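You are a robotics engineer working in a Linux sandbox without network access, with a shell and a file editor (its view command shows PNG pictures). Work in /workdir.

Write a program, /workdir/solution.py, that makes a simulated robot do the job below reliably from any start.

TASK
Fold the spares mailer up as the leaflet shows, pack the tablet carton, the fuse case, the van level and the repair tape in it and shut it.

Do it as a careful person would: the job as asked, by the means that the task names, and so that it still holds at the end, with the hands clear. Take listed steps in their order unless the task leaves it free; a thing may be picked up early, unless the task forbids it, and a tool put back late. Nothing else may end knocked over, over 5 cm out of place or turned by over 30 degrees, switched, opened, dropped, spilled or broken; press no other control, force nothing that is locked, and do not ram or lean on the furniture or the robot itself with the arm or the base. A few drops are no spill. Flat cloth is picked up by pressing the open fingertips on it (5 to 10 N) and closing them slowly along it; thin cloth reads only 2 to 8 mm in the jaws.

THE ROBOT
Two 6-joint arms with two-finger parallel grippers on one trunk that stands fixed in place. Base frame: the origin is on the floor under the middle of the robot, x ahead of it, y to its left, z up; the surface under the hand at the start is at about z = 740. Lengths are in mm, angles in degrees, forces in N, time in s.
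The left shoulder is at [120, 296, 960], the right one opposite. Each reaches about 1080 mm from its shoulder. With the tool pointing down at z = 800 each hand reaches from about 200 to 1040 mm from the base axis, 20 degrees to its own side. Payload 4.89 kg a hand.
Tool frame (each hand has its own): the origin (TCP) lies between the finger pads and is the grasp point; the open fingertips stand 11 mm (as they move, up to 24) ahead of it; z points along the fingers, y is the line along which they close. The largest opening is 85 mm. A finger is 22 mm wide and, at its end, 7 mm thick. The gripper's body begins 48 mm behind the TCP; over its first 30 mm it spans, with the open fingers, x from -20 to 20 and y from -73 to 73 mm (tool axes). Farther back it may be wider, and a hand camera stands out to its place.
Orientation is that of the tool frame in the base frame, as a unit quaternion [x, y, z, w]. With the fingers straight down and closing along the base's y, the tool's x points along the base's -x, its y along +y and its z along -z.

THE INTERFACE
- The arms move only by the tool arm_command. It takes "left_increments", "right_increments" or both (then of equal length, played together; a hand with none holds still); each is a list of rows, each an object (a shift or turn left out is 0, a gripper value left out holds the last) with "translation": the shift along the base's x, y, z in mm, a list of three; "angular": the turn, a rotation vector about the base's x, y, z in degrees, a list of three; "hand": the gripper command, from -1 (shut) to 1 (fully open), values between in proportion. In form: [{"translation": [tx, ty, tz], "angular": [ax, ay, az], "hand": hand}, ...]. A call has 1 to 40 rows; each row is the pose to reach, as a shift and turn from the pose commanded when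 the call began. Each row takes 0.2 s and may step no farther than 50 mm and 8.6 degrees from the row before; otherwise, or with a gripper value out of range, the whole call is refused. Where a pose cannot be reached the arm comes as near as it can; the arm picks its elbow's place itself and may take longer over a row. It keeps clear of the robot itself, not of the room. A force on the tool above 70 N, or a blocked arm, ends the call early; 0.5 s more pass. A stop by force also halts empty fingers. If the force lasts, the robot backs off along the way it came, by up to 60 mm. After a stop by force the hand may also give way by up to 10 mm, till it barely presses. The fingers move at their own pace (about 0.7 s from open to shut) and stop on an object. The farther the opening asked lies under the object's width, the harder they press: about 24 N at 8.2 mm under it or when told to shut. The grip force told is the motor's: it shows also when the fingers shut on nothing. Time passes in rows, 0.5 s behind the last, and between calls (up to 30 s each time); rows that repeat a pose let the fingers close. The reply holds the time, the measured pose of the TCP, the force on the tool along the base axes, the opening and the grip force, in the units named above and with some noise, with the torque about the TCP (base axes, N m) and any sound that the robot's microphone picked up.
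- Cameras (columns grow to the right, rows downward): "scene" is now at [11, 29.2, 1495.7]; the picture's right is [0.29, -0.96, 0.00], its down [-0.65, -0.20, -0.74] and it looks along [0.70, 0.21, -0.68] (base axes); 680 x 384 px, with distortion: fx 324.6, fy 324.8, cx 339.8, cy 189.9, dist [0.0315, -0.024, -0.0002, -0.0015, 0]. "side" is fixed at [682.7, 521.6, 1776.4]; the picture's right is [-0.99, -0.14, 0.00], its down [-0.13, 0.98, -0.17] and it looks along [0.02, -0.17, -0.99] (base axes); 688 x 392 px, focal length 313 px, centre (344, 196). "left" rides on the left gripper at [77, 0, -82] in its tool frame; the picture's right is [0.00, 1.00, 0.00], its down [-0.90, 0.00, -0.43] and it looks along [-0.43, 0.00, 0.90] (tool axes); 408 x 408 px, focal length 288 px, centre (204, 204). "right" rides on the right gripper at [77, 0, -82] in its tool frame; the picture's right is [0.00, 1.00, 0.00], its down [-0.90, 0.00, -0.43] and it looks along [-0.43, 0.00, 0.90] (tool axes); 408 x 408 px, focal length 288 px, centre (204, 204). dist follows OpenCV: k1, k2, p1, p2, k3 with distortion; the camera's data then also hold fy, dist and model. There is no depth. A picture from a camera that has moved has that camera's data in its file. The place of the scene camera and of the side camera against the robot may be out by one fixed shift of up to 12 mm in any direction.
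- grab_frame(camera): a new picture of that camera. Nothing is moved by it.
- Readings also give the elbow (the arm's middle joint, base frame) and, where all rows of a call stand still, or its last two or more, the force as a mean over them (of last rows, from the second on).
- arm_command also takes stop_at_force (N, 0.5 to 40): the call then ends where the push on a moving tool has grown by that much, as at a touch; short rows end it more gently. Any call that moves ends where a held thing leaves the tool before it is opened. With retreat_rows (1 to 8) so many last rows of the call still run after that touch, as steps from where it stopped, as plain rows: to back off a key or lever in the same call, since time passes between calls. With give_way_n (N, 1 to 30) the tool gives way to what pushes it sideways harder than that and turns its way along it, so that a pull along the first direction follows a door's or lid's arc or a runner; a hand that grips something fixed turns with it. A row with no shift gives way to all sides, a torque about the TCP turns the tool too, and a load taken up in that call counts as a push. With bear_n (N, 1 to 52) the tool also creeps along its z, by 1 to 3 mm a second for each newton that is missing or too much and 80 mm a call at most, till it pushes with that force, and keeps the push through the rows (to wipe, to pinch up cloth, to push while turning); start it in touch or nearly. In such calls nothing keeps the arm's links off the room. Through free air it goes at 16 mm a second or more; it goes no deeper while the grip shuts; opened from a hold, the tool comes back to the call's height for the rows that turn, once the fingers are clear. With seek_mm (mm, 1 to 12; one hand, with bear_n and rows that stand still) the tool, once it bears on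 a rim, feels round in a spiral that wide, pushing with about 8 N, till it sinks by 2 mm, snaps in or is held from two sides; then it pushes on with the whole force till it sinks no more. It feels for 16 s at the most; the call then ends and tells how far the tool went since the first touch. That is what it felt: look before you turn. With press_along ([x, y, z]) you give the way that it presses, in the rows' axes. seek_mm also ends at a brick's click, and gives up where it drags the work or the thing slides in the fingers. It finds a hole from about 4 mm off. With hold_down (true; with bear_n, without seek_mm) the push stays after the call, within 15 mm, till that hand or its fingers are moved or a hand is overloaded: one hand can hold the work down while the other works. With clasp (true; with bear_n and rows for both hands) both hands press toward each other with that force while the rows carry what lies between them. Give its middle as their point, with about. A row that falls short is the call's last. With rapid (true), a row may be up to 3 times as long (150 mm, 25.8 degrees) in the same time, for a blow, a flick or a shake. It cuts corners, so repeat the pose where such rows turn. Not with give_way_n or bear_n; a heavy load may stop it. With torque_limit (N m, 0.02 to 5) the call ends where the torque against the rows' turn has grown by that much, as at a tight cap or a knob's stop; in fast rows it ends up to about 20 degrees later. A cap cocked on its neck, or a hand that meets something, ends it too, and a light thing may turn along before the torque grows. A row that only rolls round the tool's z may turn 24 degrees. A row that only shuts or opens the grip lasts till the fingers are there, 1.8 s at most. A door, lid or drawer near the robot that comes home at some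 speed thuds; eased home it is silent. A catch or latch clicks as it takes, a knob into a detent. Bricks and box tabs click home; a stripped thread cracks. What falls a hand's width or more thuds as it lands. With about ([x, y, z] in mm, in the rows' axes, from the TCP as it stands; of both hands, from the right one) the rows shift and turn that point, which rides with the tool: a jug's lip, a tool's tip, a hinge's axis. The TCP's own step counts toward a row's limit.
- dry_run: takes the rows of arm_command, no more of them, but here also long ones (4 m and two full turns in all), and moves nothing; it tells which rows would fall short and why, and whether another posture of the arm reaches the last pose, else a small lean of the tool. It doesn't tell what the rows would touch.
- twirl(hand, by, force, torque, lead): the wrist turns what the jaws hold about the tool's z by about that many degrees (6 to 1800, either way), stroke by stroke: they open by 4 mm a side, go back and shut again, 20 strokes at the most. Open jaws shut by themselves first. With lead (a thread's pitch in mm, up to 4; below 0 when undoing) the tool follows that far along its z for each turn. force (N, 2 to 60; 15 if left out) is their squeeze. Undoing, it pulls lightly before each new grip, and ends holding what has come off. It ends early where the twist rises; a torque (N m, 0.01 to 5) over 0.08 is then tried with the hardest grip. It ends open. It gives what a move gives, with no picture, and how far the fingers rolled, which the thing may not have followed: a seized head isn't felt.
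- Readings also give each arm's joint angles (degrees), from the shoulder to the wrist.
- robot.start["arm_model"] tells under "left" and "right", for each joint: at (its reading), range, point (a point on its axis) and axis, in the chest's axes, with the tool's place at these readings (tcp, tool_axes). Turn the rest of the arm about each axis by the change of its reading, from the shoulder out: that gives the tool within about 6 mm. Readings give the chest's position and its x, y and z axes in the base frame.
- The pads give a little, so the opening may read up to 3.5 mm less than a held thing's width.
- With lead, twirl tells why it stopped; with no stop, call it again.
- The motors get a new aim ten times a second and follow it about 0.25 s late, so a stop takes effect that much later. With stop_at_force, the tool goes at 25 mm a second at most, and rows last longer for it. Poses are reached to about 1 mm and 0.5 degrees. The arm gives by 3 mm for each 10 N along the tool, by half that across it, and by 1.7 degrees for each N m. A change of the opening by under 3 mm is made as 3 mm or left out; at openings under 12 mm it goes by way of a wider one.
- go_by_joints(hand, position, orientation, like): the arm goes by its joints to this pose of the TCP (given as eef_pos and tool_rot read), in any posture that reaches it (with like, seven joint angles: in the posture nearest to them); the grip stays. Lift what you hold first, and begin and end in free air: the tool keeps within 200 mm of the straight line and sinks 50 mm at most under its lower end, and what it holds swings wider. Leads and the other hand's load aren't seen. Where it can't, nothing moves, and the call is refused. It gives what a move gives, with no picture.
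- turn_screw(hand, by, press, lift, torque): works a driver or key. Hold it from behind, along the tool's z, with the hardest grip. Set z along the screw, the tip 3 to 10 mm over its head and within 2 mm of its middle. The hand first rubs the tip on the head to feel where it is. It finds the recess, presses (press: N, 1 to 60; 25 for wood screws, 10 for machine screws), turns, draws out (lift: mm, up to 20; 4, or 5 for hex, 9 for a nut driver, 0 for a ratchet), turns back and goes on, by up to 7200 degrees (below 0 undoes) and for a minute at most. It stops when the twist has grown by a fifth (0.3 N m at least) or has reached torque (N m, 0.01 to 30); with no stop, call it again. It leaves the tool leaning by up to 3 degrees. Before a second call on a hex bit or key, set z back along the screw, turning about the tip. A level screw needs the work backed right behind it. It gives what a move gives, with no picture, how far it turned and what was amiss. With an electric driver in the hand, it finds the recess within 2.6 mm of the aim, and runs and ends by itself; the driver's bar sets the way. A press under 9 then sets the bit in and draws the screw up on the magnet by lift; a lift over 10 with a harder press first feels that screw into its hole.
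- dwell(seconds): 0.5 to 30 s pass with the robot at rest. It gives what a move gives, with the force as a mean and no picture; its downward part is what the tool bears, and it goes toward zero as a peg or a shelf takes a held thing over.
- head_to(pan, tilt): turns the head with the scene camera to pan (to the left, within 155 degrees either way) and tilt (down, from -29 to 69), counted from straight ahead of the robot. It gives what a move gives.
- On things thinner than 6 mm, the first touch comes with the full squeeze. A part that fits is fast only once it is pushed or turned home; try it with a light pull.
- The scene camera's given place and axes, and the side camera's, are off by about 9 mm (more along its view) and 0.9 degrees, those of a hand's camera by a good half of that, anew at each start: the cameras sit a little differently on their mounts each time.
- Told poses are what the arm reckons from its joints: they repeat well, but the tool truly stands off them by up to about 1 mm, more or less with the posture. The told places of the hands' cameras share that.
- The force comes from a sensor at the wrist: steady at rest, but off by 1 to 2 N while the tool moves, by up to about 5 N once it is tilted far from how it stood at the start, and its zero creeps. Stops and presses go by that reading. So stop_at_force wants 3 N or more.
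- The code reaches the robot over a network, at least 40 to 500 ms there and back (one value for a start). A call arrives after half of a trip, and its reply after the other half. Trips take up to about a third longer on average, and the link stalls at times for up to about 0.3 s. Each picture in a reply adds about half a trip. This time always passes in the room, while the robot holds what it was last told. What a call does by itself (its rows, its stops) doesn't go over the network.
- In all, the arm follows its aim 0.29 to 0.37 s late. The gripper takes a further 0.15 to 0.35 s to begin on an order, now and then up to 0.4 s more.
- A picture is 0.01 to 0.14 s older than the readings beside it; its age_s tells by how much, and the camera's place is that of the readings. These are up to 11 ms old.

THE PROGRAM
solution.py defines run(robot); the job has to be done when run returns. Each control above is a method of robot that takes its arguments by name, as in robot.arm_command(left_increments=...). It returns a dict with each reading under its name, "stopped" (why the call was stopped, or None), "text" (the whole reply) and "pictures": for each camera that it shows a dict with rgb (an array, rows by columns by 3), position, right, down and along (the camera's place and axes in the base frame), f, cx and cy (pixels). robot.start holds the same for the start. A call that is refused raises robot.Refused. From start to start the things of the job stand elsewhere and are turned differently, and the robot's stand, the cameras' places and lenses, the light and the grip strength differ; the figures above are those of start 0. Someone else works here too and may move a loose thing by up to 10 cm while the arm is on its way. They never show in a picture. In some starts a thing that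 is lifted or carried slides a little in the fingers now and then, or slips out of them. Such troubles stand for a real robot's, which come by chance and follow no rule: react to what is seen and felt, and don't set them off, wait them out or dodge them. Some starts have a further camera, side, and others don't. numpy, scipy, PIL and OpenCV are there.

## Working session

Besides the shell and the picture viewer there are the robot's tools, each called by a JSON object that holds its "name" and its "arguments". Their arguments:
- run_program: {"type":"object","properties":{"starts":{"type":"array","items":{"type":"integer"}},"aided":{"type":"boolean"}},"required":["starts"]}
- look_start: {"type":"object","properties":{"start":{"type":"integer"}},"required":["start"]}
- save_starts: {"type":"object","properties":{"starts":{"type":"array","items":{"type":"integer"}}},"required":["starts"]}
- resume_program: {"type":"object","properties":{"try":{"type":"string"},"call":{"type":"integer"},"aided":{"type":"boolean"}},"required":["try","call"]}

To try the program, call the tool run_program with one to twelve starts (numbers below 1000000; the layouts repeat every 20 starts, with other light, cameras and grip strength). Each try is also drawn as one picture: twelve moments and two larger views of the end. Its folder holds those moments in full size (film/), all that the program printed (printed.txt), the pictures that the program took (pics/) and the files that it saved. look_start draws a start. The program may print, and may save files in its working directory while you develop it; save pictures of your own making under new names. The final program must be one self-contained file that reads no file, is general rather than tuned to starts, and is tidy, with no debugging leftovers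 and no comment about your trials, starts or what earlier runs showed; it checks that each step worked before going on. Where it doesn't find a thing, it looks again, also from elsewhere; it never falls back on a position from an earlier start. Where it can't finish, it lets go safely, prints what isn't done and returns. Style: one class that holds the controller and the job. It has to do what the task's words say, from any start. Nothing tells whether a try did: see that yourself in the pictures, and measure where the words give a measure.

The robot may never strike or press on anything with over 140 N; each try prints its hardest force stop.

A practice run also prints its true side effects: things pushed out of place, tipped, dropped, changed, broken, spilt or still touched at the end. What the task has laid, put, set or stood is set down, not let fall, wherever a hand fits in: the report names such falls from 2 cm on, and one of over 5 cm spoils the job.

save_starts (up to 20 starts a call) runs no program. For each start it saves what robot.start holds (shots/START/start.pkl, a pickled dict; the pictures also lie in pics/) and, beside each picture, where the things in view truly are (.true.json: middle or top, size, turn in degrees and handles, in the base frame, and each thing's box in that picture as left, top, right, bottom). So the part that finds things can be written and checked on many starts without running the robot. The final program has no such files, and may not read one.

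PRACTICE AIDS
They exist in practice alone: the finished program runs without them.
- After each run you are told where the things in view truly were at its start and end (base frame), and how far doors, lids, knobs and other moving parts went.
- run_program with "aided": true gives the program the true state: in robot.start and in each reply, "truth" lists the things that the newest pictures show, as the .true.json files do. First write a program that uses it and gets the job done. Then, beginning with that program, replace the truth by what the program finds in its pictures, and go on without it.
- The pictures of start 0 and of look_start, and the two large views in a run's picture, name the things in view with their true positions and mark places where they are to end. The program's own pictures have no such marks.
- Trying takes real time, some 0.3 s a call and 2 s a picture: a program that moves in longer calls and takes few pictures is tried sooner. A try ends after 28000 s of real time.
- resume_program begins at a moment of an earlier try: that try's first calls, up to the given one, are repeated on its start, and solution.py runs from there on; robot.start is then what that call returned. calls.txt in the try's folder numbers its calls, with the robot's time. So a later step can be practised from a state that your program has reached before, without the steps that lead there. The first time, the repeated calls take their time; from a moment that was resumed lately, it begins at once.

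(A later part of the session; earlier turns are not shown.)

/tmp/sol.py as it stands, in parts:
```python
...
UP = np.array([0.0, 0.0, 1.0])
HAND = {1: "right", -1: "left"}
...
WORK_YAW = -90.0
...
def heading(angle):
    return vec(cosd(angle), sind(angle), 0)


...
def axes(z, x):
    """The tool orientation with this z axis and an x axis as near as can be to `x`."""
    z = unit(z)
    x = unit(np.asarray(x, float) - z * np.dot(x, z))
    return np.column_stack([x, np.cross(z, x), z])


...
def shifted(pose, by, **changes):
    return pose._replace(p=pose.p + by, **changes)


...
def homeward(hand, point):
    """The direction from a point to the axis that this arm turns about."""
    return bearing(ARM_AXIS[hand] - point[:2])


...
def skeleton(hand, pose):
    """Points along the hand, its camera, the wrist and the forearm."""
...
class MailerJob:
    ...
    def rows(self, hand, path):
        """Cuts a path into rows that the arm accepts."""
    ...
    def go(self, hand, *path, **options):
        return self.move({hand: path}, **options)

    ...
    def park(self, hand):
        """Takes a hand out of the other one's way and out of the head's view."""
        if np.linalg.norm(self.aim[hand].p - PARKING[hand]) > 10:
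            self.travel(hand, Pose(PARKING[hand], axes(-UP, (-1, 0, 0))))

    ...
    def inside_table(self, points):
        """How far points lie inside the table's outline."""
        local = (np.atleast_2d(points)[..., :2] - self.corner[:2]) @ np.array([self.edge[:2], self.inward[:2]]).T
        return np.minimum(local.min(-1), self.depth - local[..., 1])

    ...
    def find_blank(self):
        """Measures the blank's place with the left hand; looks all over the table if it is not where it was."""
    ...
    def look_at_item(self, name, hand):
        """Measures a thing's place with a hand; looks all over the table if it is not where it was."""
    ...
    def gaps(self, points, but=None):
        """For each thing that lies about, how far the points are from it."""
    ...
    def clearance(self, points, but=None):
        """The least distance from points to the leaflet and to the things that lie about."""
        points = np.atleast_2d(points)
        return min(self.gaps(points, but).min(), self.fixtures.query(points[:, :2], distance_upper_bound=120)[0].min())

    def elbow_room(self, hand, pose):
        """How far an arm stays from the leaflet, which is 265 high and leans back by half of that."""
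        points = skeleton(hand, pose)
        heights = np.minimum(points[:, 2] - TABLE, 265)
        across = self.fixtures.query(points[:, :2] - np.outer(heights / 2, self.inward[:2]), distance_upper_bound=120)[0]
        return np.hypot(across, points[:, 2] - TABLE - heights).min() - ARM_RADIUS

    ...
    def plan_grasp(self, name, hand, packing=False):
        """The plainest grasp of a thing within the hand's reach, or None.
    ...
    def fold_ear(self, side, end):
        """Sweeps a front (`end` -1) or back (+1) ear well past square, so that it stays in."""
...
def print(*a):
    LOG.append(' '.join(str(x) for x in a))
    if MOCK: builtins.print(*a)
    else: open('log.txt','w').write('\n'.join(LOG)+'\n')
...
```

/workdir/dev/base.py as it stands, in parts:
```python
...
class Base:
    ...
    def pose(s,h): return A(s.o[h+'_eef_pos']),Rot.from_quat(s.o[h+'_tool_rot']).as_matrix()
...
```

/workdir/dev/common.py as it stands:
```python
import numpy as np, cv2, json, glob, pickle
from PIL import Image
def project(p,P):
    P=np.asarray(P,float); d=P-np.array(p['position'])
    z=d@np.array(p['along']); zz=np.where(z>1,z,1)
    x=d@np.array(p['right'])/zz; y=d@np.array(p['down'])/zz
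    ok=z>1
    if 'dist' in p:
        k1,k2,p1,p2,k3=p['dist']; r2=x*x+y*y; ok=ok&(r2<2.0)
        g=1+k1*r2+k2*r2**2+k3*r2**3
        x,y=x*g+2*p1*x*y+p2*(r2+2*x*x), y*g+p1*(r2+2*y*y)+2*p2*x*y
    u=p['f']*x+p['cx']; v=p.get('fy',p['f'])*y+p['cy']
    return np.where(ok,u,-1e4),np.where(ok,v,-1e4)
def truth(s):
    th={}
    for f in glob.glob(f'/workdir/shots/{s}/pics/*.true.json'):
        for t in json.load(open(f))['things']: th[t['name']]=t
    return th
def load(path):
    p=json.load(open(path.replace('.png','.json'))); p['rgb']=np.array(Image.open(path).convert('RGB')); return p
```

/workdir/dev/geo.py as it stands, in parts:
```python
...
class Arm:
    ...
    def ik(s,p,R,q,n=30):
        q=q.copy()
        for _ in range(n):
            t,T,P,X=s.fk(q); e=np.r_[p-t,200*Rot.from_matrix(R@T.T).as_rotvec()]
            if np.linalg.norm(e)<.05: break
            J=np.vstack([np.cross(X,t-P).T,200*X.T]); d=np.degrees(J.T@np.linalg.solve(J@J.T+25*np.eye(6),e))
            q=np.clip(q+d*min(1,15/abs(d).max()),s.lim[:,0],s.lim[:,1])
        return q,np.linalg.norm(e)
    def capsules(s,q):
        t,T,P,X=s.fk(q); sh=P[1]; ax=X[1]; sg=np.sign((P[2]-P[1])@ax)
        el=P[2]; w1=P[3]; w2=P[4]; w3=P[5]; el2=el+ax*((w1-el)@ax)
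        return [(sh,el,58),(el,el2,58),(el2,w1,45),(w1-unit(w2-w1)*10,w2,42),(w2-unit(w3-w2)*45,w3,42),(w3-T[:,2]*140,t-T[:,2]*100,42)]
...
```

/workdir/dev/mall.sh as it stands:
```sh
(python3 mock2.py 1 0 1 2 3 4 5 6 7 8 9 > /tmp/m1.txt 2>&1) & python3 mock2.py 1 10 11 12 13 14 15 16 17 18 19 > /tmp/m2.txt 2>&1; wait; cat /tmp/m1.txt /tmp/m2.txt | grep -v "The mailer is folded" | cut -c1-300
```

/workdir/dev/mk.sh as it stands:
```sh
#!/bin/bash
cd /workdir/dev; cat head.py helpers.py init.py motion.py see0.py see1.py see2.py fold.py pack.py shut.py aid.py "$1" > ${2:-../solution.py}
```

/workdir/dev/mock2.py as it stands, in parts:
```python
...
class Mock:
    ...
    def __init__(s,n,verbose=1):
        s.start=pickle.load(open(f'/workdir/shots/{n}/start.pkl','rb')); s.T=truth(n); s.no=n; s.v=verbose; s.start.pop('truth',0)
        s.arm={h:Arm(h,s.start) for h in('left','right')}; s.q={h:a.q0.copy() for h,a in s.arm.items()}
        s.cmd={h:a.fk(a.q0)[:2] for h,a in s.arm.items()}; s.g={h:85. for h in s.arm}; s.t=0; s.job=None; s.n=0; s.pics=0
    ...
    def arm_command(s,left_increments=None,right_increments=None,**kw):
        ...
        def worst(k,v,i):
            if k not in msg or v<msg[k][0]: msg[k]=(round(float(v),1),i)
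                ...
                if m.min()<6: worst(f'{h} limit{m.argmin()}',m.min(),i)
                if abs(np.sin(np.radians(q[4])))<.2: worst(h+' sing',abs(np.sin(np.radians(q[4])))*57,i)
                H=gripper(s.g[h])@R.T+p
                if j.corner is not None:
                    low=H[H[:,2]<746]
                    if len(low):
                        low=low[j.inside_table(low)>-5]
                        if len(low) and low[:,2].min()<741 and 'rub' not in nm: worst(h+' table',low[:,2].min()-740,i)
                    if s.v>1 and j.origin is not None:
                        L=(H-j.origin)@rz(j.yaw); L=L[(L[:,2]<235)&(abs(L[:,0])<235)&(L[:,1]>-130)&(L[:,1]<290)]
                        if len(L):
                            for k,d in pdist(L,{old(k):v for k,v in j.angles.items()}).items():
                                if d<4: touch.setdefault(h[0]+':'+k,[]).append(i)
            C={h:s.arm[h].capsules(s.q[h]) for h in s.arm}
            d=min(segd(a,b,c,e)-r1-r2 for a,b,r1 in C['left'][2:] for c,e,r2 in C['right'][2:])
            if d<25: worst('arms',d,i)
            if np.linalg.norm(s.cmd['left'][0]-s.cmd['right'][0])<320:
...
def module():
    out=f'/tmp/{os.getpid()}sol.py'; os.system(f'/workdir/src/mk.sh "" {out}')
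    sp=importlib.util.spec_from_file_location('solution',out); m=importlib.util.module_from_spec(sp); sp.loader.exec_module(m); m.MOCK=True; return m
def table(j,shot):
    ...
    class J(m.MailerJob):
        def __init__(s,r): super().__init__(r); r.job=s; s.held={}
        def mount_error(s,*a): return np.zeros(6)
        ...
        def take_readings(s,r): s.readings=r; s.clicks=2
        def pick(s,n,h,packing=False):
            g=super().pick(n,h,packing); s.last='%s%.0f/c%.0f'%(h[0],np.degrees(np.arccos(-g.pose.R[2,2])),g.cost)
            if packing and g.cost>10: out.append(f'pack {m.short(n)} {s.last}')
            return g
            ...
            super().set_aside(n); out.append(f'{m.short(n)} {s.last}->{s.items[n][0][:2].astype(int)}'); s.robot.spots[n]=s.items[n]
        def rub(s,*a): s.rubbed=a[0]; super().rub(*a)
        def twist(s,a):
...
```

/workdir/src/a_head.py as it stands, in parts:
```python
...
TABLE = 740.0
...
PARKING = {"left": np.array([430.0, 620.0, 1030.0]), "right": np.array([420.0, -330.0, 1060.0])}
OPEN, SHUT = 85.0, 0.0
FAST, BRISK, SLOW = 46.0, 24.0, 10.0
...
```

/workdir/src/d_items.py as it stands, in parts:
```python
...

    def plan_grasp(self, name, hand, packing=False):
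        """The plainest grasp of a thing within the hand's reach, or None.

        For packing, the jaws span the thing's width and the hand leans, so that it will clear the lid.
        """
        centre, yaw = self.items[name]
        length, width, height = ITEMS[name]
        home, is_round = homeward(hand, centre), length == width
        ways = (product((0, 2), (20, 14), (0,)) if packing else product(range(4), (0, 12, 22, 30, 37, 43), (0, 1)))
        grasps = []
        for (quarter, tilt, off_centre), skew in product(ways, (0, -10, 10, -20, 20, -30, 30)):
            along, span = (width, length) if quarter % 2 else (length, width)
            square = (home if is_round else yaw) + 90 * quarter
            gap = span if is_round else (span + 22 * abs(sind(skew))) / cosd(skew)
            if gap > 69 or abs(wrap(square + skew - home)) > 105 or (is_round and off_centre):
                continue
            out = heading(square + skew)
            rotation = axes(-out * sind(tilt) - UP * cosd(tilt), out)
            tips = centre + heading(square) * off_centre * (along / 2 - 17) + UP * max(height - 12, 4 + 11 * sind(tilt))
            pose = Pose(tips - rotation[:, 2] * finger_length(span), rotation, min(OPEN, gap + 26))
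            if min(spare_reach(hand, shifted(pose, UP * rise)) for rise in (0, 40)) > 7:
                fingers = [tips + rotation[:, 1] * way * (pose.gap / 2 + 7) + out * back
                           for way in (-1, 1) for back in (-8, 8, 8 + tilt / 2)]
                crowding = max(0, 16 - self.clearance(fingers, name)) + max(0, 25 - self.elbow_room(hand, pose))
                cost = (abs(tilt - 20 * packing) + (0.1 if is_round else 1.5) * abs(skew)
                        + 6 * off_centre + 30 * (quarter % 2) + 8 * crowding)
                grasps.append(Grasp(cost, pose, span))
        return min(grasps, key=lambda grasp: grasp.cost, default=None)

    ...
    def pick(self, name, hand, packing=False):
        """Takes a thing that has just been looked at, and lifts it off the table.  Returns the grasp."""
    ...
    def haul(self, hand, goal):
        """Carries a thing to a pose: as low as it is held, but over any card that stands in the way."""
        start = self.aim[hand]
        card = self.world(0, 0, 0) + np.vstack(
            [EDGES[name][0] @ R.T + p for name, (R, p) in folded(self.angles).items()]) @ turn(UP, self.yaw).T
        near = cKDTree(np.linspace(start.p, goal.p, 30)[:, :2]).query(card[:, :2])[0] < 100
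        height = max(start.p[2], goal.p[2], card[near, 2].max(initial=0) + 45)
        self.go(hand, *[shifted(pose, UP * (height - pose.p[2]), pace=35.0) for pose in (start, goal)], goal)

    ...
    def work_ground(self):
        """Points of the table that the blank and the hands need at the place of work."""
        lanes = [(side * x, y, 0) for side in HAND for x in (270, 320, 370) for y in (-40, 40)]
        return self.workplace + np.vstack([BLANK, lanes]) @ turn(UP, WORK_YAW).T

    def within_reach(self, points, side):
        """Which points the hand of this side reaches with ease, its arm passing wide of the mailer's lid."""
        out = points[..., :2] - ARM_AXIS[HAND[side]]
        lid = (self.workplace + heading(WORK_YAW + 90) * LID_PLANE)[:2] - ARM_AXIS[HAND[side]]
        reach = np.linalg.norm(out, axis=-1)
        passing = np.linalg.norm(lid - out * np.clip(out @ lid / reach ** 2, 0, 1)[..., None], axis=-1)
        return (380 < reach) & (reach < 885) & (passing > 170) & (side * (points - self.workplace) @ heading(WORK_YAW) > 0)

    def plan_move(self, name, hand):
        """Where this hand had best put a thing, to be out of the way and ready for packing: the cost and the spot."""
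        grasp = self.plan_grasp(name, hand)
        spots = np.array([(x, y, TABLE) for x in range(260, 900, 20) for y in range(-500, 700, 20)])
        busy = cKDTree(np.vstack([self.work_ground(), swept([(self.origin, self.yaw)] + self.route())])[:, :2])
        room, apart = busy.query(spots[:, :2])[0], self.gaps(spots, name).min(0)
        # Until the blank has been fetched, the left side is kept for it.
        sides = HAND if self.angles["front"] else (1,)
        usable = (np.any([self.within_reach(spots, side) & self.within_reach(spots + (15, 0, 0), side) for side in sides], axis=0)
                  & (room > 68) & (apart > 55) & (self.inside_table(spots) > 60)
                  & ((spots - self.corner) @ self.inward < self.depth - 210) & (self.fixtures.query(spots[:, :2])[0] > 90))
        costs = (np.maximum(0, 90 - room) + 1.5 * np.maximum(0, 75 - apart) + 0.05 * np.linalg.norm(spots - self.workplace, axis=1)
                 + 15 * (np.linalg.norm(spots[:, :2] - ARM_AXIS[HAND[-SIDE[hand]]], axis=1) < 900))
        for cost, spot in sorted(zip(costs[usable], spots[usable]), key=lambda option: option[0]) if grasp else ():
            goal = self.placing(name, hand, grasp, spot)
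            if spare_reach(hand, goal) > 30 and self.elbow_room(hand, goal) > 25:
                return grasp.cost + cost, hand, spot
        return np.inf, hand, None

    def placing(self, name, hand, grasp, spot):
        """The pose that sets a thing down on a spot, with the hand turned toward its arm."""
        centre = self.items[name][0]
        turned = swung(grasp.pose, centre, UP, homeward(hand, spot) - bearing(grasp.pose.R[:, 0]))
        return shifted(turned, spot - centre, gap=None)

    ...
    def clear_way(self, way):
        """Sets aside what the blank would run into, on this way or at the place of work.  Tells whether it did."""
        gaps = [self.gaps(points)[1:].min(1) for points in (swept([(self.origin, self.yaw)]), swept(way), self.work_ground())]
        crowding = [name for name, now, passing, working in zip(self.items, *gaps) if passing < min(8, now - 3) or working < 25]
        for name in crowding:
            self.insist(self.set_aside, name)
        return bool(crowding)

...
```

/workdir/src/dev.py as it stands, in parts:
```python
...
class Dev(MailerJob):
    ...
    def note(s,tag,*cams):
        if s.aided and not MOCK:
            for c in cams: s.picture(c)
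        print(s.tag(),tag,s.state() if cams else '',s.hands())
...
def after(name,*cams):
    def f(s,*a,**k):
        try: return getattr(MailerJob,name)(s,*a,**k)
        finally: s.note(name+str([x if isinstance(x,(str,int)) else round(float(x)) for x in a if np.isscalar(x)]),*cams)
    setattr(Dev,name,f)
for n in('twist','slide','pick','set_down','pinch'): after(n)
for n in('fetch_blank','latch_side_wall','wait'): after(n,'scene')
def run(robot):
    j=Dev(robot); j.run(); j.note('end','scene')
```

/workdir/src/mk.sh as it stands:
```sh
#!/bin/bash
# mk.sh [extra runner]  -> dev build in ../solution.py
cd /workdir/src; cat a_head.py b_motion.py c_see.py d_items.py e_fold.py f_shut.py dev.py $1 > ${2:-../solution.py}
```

```bash
cd /workdir/src; python3 - <<'E'
s=open('d_items.py').read()
s=s.replace("max(0, 25 - self.elbow_room(hand, pose))","max(0, 40 - self.elbow_room(hand, pose))")
s=s.replace("(380 < reach)","(440 < reach)")
s=s.replace("for x in range(260, 900, 20) for y in range(-500, 700, 20)","for x in range(250, 900, 10) for y in range(-500, 700, 10)")
s=s.replace('''        room, apart = busy.query(spots[:, :2])[0], self.gaps(spots, name).min(0)
''','''        room, apart = busy.query(spots[:, :2])[0], self.gaps(spots, name).min(0)
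        leaflet = self.fixtures.query(spots[:, :2])[0]
''')
s=s.replace('''        usable = (np.any([self.within_reach(spots, side) & self.within_reach(spots + (15, 0, 0), side) for side in sides], axis=0)
                  & (room > 68) & (apart > 55) & (self.inside_table(spots) > 60)
                  & ((spots - self.corner) @ self.inward < self.depth - 210) & (self.fixtures.query(spots[:, :2])[0] > 90))
        costs = (np.maximum(0, 90 - room) + 1.5 * np.maximum(0, 75 - apart) + 0.05 * np.linalg.norm(spots - self.workplace, axis=1)
''','''        usable = (np.any([self.within_reach(spots, side, 15) for side in sides], axis=0) & (room > 62) & (apart > 55)
                  & (leaflet > 90) & (self.inside_table(spots) > 50) & ((spots - self.corner) @ self.inward < self.depth - 210))
        costs = (np.maximum(0, 90 - room) + 1.5 * np.maximum(0, 75 - apart) + np.maximum(0, 140 - leaflet)
                 + np.maximum(0, 90 - self.inside_table(spots)) + 0.05 * np.linalg.norm(spots - self.workplace, axis=1)
''')
s=s.replace("def within_reach(self, points, side):","def within_reach(self, points, side, margin=0):")
s=s.replace("        return (440 < reach) & (reach < 885) & (passing > 170) & (side * (points - self.workplace) @ heading(WORK_YAW) > 0)",
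"""        aside = side * (points - self.workplace) @ heading(WORK_YAW)
        return np.min([reach - 425, 885 - reach, passing - 160, aside], axis=0) > margin""")
s=s.replace("or working < 25]","or working < 18]")
s=s.replace('''        """Carries a thing to a pose: as low as it is held, but over any card that stands in the way."""''','''        """Carries a thing to a pose: as low as it is held, but over any card in the way, the arm over the leaflet."""''')
s=s.replace('''        self.go(hand, *[shifted(pose, UP * (height - pose.p[2]), pace=35.0) for pose in (start, goal)], goal)''','''        for extra in range(0, 101, 20):
            way = [shifted(pose, UP * (height + extra - pose.p[2]), pace=35.0) for pose in (start, goal)]
            if min(self.elbow_room(hand, row) for row in self.rows(hand, way) if row.p[2] > height + extra - 1) > 25:
                break
        self.go(hand, *way, goal)''')
open('d_items.py','w').write(s)
s=open('../dev/mock2.py').read()
s=s.replace("""                    if s.v>1 and j.origin""","""                    low=H[H[:,2]<775]
                    if len(low) and j.items:
                        d=np.hypot(np.maximum(j.gaps(low,j.handling).min(0),0),np.maximum(low[:,2]-759,0)).min()
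                        if d<10: worst(h+' item',d,i)
                    if s.v>1 and j.origin""")
s=s.replace("super().__init__(r); r.job=s; s.held={}","super().__init__(r); r.job=s; s.held={}; s.handling=None")
s=s.replace("        def pick(s,n,h,packing=False):\n","        def look_at_item(s,n,h): s.handling=n; super().look_at_item(n,h)\n        def park(s,h): super().park(h)\n        def fold_ear(s,*a): s.handling=None; super().fold_ear(*a)\n        def pick(s,n,h,packing=False):\n")
s=s.replace("        def rub(s,*a): s.rubbed=a[0];","        def find_blank(s): s.handling=None; super().find_blank()\n        def rub(s,*a): s.rubbed=a[0];")
open('../dev/mock2.py','w').write(s)
E
cd ../dev; bash mall.sh | grep -v "'left leaflet': ([0-4]\."
```

```text
== start 0
      call 112 4 ['raise_back_wall:1187', 'fold_right_side:1282', 'fold:1302'] {'left item': (9.0, 2)} {}
      call 136 28 ['fold_ear:1147', 'fold_left_side:1292', 'fold:1302'] {'left item': (9.4, 8)} {}
   vl r0/c0->[ 720 -200], rt r0/c0->[ 710 -310], slide 55 clear 40, route 70 [510  30], tc l43/c79->[650 260] | t 736
== start 1
   vl r0/c0->[ 710 -210], rt r0/c0->[ 730 -300], slide 80 clear 96, route 38 [480  30], fc l37/c43->[650 260], tc l12/c18->[770 200] | t 761
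== start 2
      call 139 4 ['raise_back_wall:1187', 'fold_right_side:1282', 'fold:1302'] {'left item': (6.8, 2)} {}
   vl r0/c0->[ 730 -190], rt r0/c0->[ 650 -270], slide 80 clear 154, route 41 [500  40], drag l tc, drag l tc, tc l37/c82->[640 270], fc l22/c28->[760 250] | t 789
== start 3
      call 98 16 ['travel:423', 'fetch_blank:1113', 'fold_front:1268'] {'left limit2': (4.0, 14)} {}
      call 99 6 ['fetch_blank:1114', 'fold_front:1268', 'fold:1299'] {'left limit2': (5.3, 0)} {}
      call 163 28 ['fold_ear:1147', 'fold_left_side:1292', 'fold:1302'] {'left item': (9.9, 8)} {}
   fc l0/c0->[ 650 -180], vl r0/c0->[ 760 -160], rt r0/c0->[ 710 -270], twist -19 clear 44, slide 80 clear 118, slide 39 clear 177, route 62 [500  50], tc l37/c58->[640 280] | t 798
== start 4
      call 123 28 ['fold_ear:1147', 'fold_right_side:1283', 'fold:1302'] {'right leaflet': (13.7, 6)} {}
   vl l0/c0->[260   0], slide 80 clear 22, route 35 [440 100], tc l43/c49->[800 190], fc l37/c37->[740 -60] | t 752
== start 5
      call 104 5 ['set_down:890', 'set_aside:958', 'bring_nearer:985'] {'left item': (1.7, 4)} {}
      call 105 1 ['set_down:893', 'set_aside:958', 'bring_nearer:985'] {'left item': (1.7, 0)} {}
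   vl r0/c0->[ 780 -120], slide 80 clear 95, slide 34 clear 125, route 68 [480  90], tc l12/c18->[620 320], fc l43/c64->[740 300] | t 749
== start 6
      call 104 2 ['pick:859', 'set_aside:954', 'bring_nearer:985'] {'right leaflet': (4.1, 1)} {}
      call 105 1 ['look:484', 'pick:860', 'set_aside:954'] {'right leaflet': (4.1, 0)} {}
      call 106 4 ['pick:864', 'set_aside:954', 'bring_nearer:985'] {'right leaflet': (-9.9, 3)} {}
      call 107 1 ['pick:866', 'set_aside:954', 'bring_nearer:985'] {'right leaflet': (-9.9, 0)} {}
      call 108 3 ['pick:867', 'set_aside:954', 'bring_nearer:985'] {'right leaflet': (-5.4, 0)} {}
      call 109 8 ['haul:884', 'set_aside:957', 'bring_nearer:985'] {'right leaflet': (3.6, 0)} {}
   vl l0/c0->[310  70], rt l0/c0->[320 -50], slide 80 clear 69, route 54 [520  90], drag l tc, tc r22/c58->[810 -80], fc l43/c73->[880 190] | t 818
== start 7
      call 132 4 ['raise_back_wall:1187', 'fold_right_side:1282', 'fold:1302'] {'left item': (7.6, 2)} {}
   fc l0/c0->[ 640 -140], vl r0/c0->[ 780 -120], rt r0/c0->[ 710 -220], slide 80 clear 93, slide 25 clear 117, route 60 [480  90], tc l37/c82->[620 320] | t 779
== start 8
   vl r0/c0->[ 710 -210], rt r0/c0->[ 710 -310], slide 80 clear 54, slide 80 clear 104, slide 14 clear 116, route 86 [500  50], tc l22/c22->[640 280], fc l22/c28->[760 260] | t 798
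== start 9
      call 102 28 ['fold_ear:1147', 'fold_front:1269', 'fold:1299'] {'right item': (9.4, 8)} {}
      call 116 4 ['pick:864', 'set_aside:954', 'bring_nearer:985'] {'right leaflet': (8.0, 3)} {}
      call 117 1 ['pick:866', 'set_aside:954', 'bring_nearer:985'] {'right leaflet': (8.0, 0)} {}
      call 118 3 ['pick:867', 'set_aside:954', 'bring_nearer:985'] {'right leaflet': (12.1, 0)} {}
      call 217 15 ['travel:423', 'watch:497', 'look_at_item:740'] {'right wall': (13.1, 10)} {}
   tc l12/c18->[280  70], vl l0/c0->[300 -50], rt l0/c0->[ 390 -120], twist 39 clear 158, slide 28 clear 169, route 36 [520  90], fc r43/c229->[880 190] | t 795
== start 10
   vl r0/c0->[ 730 -190], slide 80 clear 55, slide 69 clear 65, rt l0/c0->[ 630 -220], route 57 [500  40], fc l12/c12->[640 270], drag l tc, tc l30/c81->[750 260] | t 789
== start 11
   vl r0/c0->[ 740 -170], rt r0/c0->[ 690 -270], slide 80 clear 29, route 57 [490  50], tc l0/c0->[630 280], fc l37/c58->[750 260] | t 762
== start 12
   vl r0/c0->[ 680 -280], slide 80 clear 80, route 44 [540 -40], rt r12/c12->[ 790 -260], fc l30/c36->[730 190], tc l22/c28->[830 130] | t 756
== start 13
   vl r0/c0->[ 740 -180], rt r0/c0->[ 660 -260], slide 79 clear 79, route 42 [480  80], fc l37/c43->[620 310], tc l37/c67->[730 300] | t 762
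== start 14
      call 36 11 ['travel:423', 'pick:858', 'set_aside:954'] {'left limit2': (5.6, 10)} {}
      call 146 4 ['raise_back_wall:1187', 'fold_right_side:1282', 'fold:1302'] {'left item': (6.3, 2)} {}
   tc l0/c0->[ 670 -230], vl r0/c0->[ 790 -200], rt r0/c0->[ 750 -290], twist 45 clear 130, twist 40 clear 55, slide 80 clear 219, slide 44 clear 249, route 60 [510  50], fc l43/c79->[650 280] | t 827
== start 15
   vl r0/c0->[ 720 -200], rt r0/c0->[ 810 -130], slide 80 clear 134, route 57 [500  30], tc l43/c79->[650 260], fc l30/c60->[770 230] | t 767
== start 16
   fc l12/c12->[ 640 -170], vl r0/c0->[ 760 -150], rt r0/c0->[ 710 -250], slide 80 clear 85, slide 47 clear 95, route 52 [500  60], tc l43/c49->[640 290] | t 782
== start 17
   fc l12/c12->[ 650 -170], vl r0/c0->[ 740 -230], rt r0/c0->[ 650 -280], slide 80 clear 99, slide 18 clear 99, route 62 [500  60], tc l22/c22->[640 290] | t 775
== start 18
   vl r0/c0->[ 670 -270], rt r0/c0->[ 770 -230], slide 80 clear 57, slide 80 clear 93, route 79 [510  40], fc l0/c6->[650 270], tc l30/c36->[760 260] | t 772
== start 19
      call 125 4 ['raise_back_wall:1187', 'fold_right_side:1282', 'fold:1302'] {'left item': (6.3, 2)} {}
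      call 192 4 ['pick:864', 'stow:998', 'pack:1026'] {'left armbox': (6.4, 3)} {}
      call 193 1 ['pick:866', 'stow:998', 'pack:1026'] {'left armbox': (6.4, 0)} {}
   vl r0/c0->[ 720 -200], rt r0/c0->[ 710 -300], slide 73 clear 51, route 53 [500  60], fc l12/c42->[640 290], tc l22/c28->[740 280] | t 761
```

```bash
cd /workdir/dev; cat > g3.py <<'E'
from mock2 import *
m=module(); n=6; name='tablet carton'
r=Mock(n,0); j=type('J',(m.MailerJob,),{})(r); r.job=j; table(j,None)
t=r.T[name]; c=A(*t['centre'][:2],740); j.items={name:(c+30*m.heading(m.homeward('left',c)),t['yaw'])}
g=j.plan_grasp(name,'right'); pose=g.pose; print(g.cost,j.elbow_room('right',pose))
arm=r.arm['right']; q,e=arm.ik(A(700,-200,900),m.axes(-m.UP,(-1,0,0)),arm.q0); q,e=arm.ik(pose.p,pose.R,q,100)
for c in arm.capsules(q): print(c, r.leaf.query(c[0]+(c[1]-c[0])*np.linspace(0,1,20)[:,None])[0].min()-c[2])
print(m.skeleton('right',pose)[7::8]); print(r.leaf.data[[0,42,-43,-1]])
P=j.fixtures.data[:-1]; P=P[:len(P)//5]
for y in range(-140,-420,-30): k=abs(P[:,1]-y)<15; print(y,P[k,0].min() if k.any() else None)
E
python3 g3.py; ls /workdir/runs/024_start46/pics
```

```text
58.0 40.762115726218525
(array([  29.7, -285.3,  960. ]), array([ 466.5, -321.5, 1035.9]), 58) 314.3480396873614
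(array([ 466.5, -321.5, 1035.9]), array([ 466.5, -321.5, 1035.9]), 58) 314.34287706250154
(array([ 466.5, -321.5, 1035.9]), array([ 841.3, -237.3,  957.8]), 45) -4.51250698042945
(array([ 843.5, -247.1,  957.8]), array([ 813.5, -113.4,  957.9]), 42) -9.898484237308587
(array([ 775.1, -127.6,  976.6]), array([934. , -68.7, 899. ]), 42) 110.52595880823674
(array([ 893.8, -102.4, 1028.8]), array([946.1, -58.5, 860. ]), 42) 114.08913667915326
[[ 910.   -88.9  830.1]
 [ 940.4  -63.3  878.5]
 [ 905.4  -92.7  991.6]
 [ 813.8 -114.1  957.7]
 [ 842.6 -237.7  957.7]
 [ 451.5 -328.8 1032.8]]
[[ 838.4 -171.6  740. ]
 [1268.4 -175.3  740. ]
 [ 837.2 -306.6 1005. ]
 [1267.2 -310.3 1005. ]]
-140 None
-170 1038.0
-200 854.0
-230 746.0
-260 738.0
-290 742.0
-320 746.0
-350 754.0
-380 758.0
-410 766.0
000_left.json
000_left.png
000_right.json
000_right.png
000_scene.json
000_scene.png
000_side.json
000_side.png
005_scene.json
005_scene.png
007_scene.json
007_scene.png
010_right.json
010_right.png
014_right.json
014_right.png
017_right.json
017_right.png
021_right.json
021_right.png
027_left.json
027_left.png
030_left.json
030_left.png
034_left.json
034_left.png
037_left.json
037_left.png
041_scene.json
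041_scene.png
045_left.json
045_left.png
```

View /workdir/runs/024_start46/pics/005_scene.png

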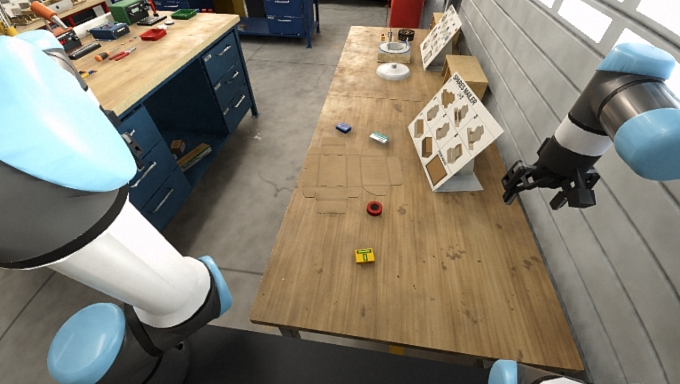

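```bash
cd /workdir/src; python3 - <<'E'
s=open('d_items.py').read()
s=s.replace("lanes = [(side * x, y, 0) for side in HAND for x in (270, 320, 370) for y in (-40, 40)]","lanes = [(side * x, y, 0) for side in HAND for x in (190, 250, 310, 370) for y in (-50, 20, 90)]")
open('d_items.py','w').write(s)
s=open('dev.py').read()
s=s.replace("def run(robot):\n    j=Dev(robot); j.run(); j.note('end','scene')","""def run(robot):
    import pickle
    class J(Dev):
        def survey(j):
            super().survey(); pickle.dump(dict(corner=j.corner,edge=j.edge,inward=j.inward,depth=j.depth,fixtures=j.fixtures.data,workplace=j.workplace),open('survey.pkl','wb'))
    j=J(robot); j.run(); j.note('end','scene')
""").replace("for n in('twist','slide','pick','set_down','pinch'): after(n)","for n in('twist','slide','pick','set_down','pinch','draw_nearer'): after(n)")
open('dev.py','w').write(s)
E
cd ../dev; bash mall.sh | grep -v "leaflet': " | cut -c1-200; cd ../src; ./mk.sh
```

```text
== start 0
   vl r0/c0->[ 720 -200], rt r0/c0->[ 710 -310], slide 55 clear 40, route 70 [510  30], tc l43/c79->[690 260] | t 737
== start 1
   vl r0/c0->[ 710 -210], rt r0/c0->[ 730 -300], slide 80 clear 96, route 38 [480  30], fc l37/c43->[660 260], tc l12/c18->[770 200] | t 761
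== start 2
   vl r0/c0->[ 730 -190], rt r0/c0->[ 680 -290], slide 80 clear 154, route 41 [500  40], drag l tc, drag l tc, tc l37/c82->[680 270], fc l22/c28->[790 210] | t 791
== start 3
      call 98 16 ['travel:423', 'fetch_blank:1113', 'fold_front:1268'] {'left limit2': (4.0, 14)} {}
      call 99 6 ['fetch_blank:1114', 'fold_front:1268', 'fold:1299'] {'left limit2': (5.3, 0)} {}
   fc l0/c0->[ 680 -180], vl r0/c0->[ 790 -120], rt r0/c0->[ 780 -230], twist -19 clear 44, slide 80 clear 118, slide 39 clear 177, route 58 [500  50], tc l37/c58->[680 280] | t 799
== start 4
   vl l0/c0->[260   0], slide 80 clear 22, route 35 [440 100], tc l43/c49->[800 190], fc l37/c37->[740 -60] | t 752
== start 5
      call 104 5 ['set_down:890', 'set_aside:958', 'bring_nearer:985'] {'left item': (1.7, 4)} {}
      call 105 1 ['set_down:893', 'set_aside:958', 'bring_nearer:985'] {'left item': (1.7, 0)} {}
   vl r0/c0->[ 780 -120], slide 80 clear 95, slide 34 clear 125, route 68 [480  90], tc l12/c18->[660 320], fc l43/c64->[770 260] | t 750
== start 6
   vl l0/c0->[310  70], rt l0/c0->[320 -50], slide 80 clear 69, route 54 [520  90], drag l tc, tc r22/c58->[810 -80], fc l43/c73->[880 190] | t 818
== start 7
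   fc l0/c0->[ 660 -140], vl r0/c0->[ 780 -120], rt r0/c0->[ 660 -260], slide 80 clear 93, slide 25 clear 117, route 59 [480  90], tc l37/c82->[660 320] | t 780
== start 8
   vl r0/c0->[ 710 -210], rt r0/c0->[ 710 -310], slide 80 clear 54, slide 80 clear 104, slide 14 clear 116, route 86 [500  50], tc l22/c22->[680 280], fc l22/c28->[790 220] | t 799
== start 9
      call 102 28 ['fold_ear:1147', 'fold_front:1269', 'fold:1299'] {'right item': (9.4, 8)} {}
      call 217 15 ['travel:423', 'watch:497', 'look_at_item:740'] {'right wall': (13.1, 10)} {}
   tc l12/c18->[280  70], vl l0/c0->[300 -50], rt l0/c0->[ 390 -120], twist 39 clear 158, slide 28 clear 169, route 36 [520  90], fc r43/c229->[880 190] | t 795
== start 10
   vl r0/c0->[ 730 -190], slide 80 clear 55, slide 69 clear 65, rt r12/c12->[ 700 -300], route 77 [500  40], fc l12/c12->[680 270], drag l tc, tc l30/c81->[790 210] | t 798
== start 11
   vl r0/c0->[ 740 -170], rt r0/c0->[ 690 -270], slide 80 clear 29, route 57 [490  50], tc l0/c0->[670 280], fc l37/c58->[780 220] | t 763
== start 12
   vl r0/c0->[ 720 -270], slide 80 clear 80, route 44 [540 -40], rt r12/c12->[ 830 -210], fc l30/c36->[730 190], tc l22/c28->[830 130] | t 758
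== start 13
   vl r0/c0->[ 740 -180], rt r0/c0->[ 660 -260], slide 79 clear 79, route 42 [480  80], fc l37/c43->[660 310], tc l37/c67->[770 250] | t 763
== start 14
      call 36 11 ['travel:423', 'pick:858', 'set_aside:954'] {'left limit2': (5.6, 10)} {}
   tc l0/c0->[ 670 -230], vl r0/c0->[ 790 -200], rt r0/c0->[ 750 -290], twist 45 clear 130, twist 40 clear 55, slide 80 clear 219, slide 44 clear 249, route 60 [510  50], fc l43/c79->[690 280] | t 828
== start 15
   vl r0/c0->[ 720 -200], rt r0/c0->[ 810 -130], slide 80 clear 134, route 57 [500  30], tc l43/c79->[680 260], fc l30/c60->[790 200] | t 767
== start 16
   fc l12/c12->[ 680 -180], vl r0/c0->[ 780 -140], rt r0/c0->[ 760 -250], slide 80 clear 85, slide 47 clear 95, route 68 [500  60], tc l43/c49->[680 290] | t 782
== start 17
   fc l12/c12->[ 680 -170], vl r0/c0->[ 760 -240], rt r0/c0->[ 670 -280], slide 80 clear 99, slide 18 clear 99, route 59 [500  60], tc l22/c22->[680 290] | t 776
== start 18
   vl r0/c0->[ 700 -260], rt r0/c0->[ 800 -200], slide 80 clear 57, slide 80 clear 93, route 79 [510  40], fc l0/c6->[690 270], tc l30/c36->[800 210] | t 774
== start 19
   vl r0/c0->[ 720 -200], rt r0/c0->[ 710 -300], slide 73 clear 51, route 53 [500  60], fc l12/c42->[680 290], tc l22/c28->[790 230] | t 763
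```

```bash
cd /workdir/src; python3 - <<'E'
s=open('d_items.py').read()
a=s.index('                fingers = [tips'); b=s.index('                grasps.append')
s=s[:a]+'''                cost = (abs(tilt - 20 * packing) + (0.1 if is_round else 1.5) * abs(skew)
                        + 6 * off_centre + 30 * (quarter % 2) + 8 * self.crowding(name, hand, pose))
'''+s[b:]
s=s.replace('''    def plan_grasp(''','''    def crowding(self, name, hand, pose):
        """By how much the fingers, a low camera and the arm come too near to other things in this pose."""
        fingers = [pose.p + pose.R @ (x, way * (pose.gap / 2 + 7), z) for way in (-1, 1) for x, z in ((-8, 15), (8, 15), (8, -15))]
        camera = pose.p + pose.R @ CAMERA
        return (max(0, 16 - self.clearance(fingers, name)) + max(0, 40 - self.elbow_room(hand, pose))
                + max(0, min(35 - self.clearance(camera, name), TABLE + 50 - camera[2])))

    def plan_grasp(''')
s=s.replace("self.elbow_room(hand, goal) > 25:","self.crowding(name, hand, goal) < 3:")
s=s.replace("        return shifted(turned, spot - centre, gap=None)","        return shifted(turned, spot - centre)")
s=s.replace("        goal = self.placing(name, hand, grasp, spot)\n        try:","        goal = self.placing(name, hand, grasp, spot)._replace(gap=None)\n        try:")
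open('d_items.py','w').write(s)
s=open('a_head.py').read()
s=s.replace("OPEN, SHUT =","CAMERA = np.array([77.0, 0.0, -82.0])\nOPEN, SHUT =")
open('a_head.py','w').write(s)
E
cd ../dev; python3 mock2.py 1 4 5 6 9 | grep -v "leaflet': " | cut -c1-200; cd ../src; ./mk.sh
```

```text
== start 4
The mailer is folded, packed and shut.
   vl l0/c0->[260   0], slide 80 clear 22, route 35 [440 100], tc l43/c49->[800 190], fc l37/c37->[740 -60] | t 752
== start 5
The mailer is folded, packed and shut.
   vl r0/c0->[ 780 -120], slide 80 clear 95, slide 34 clear 125, route 68 [480  90], tc l12/c18->[660 320], fc l43/c64->[830 210] | t 751
== start 6
The mailer is folded, packed and shut.
   vl l0/c0->[310  70], rt l0/c0->[320 -50], slide 80 clear 69, route 54 [520  90], drag l tc, tc r22/c58->[810 -80], fc l43/c73->[880 190] | t 818
== start 9
      call 102 28 ['fold_ear:1152', 'fold_front:1274', 'fold:1304'] {'right item': (9.4, 8)} {}
      call 217 15 ['travel:424', 'watch:498', 'look_at_item:741'] {'right wall': (13.1, 10)} {}
The mailer is folded, packed and shut.
   tc l12/c18->[280  70], vl l0/c0->[300 -50], rt l0/c0->[ 390 -120], twist 39 clear 158, slide 28 clear 169, route 36 [520  90], fc r43/c229->[880 190] | t 795
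```

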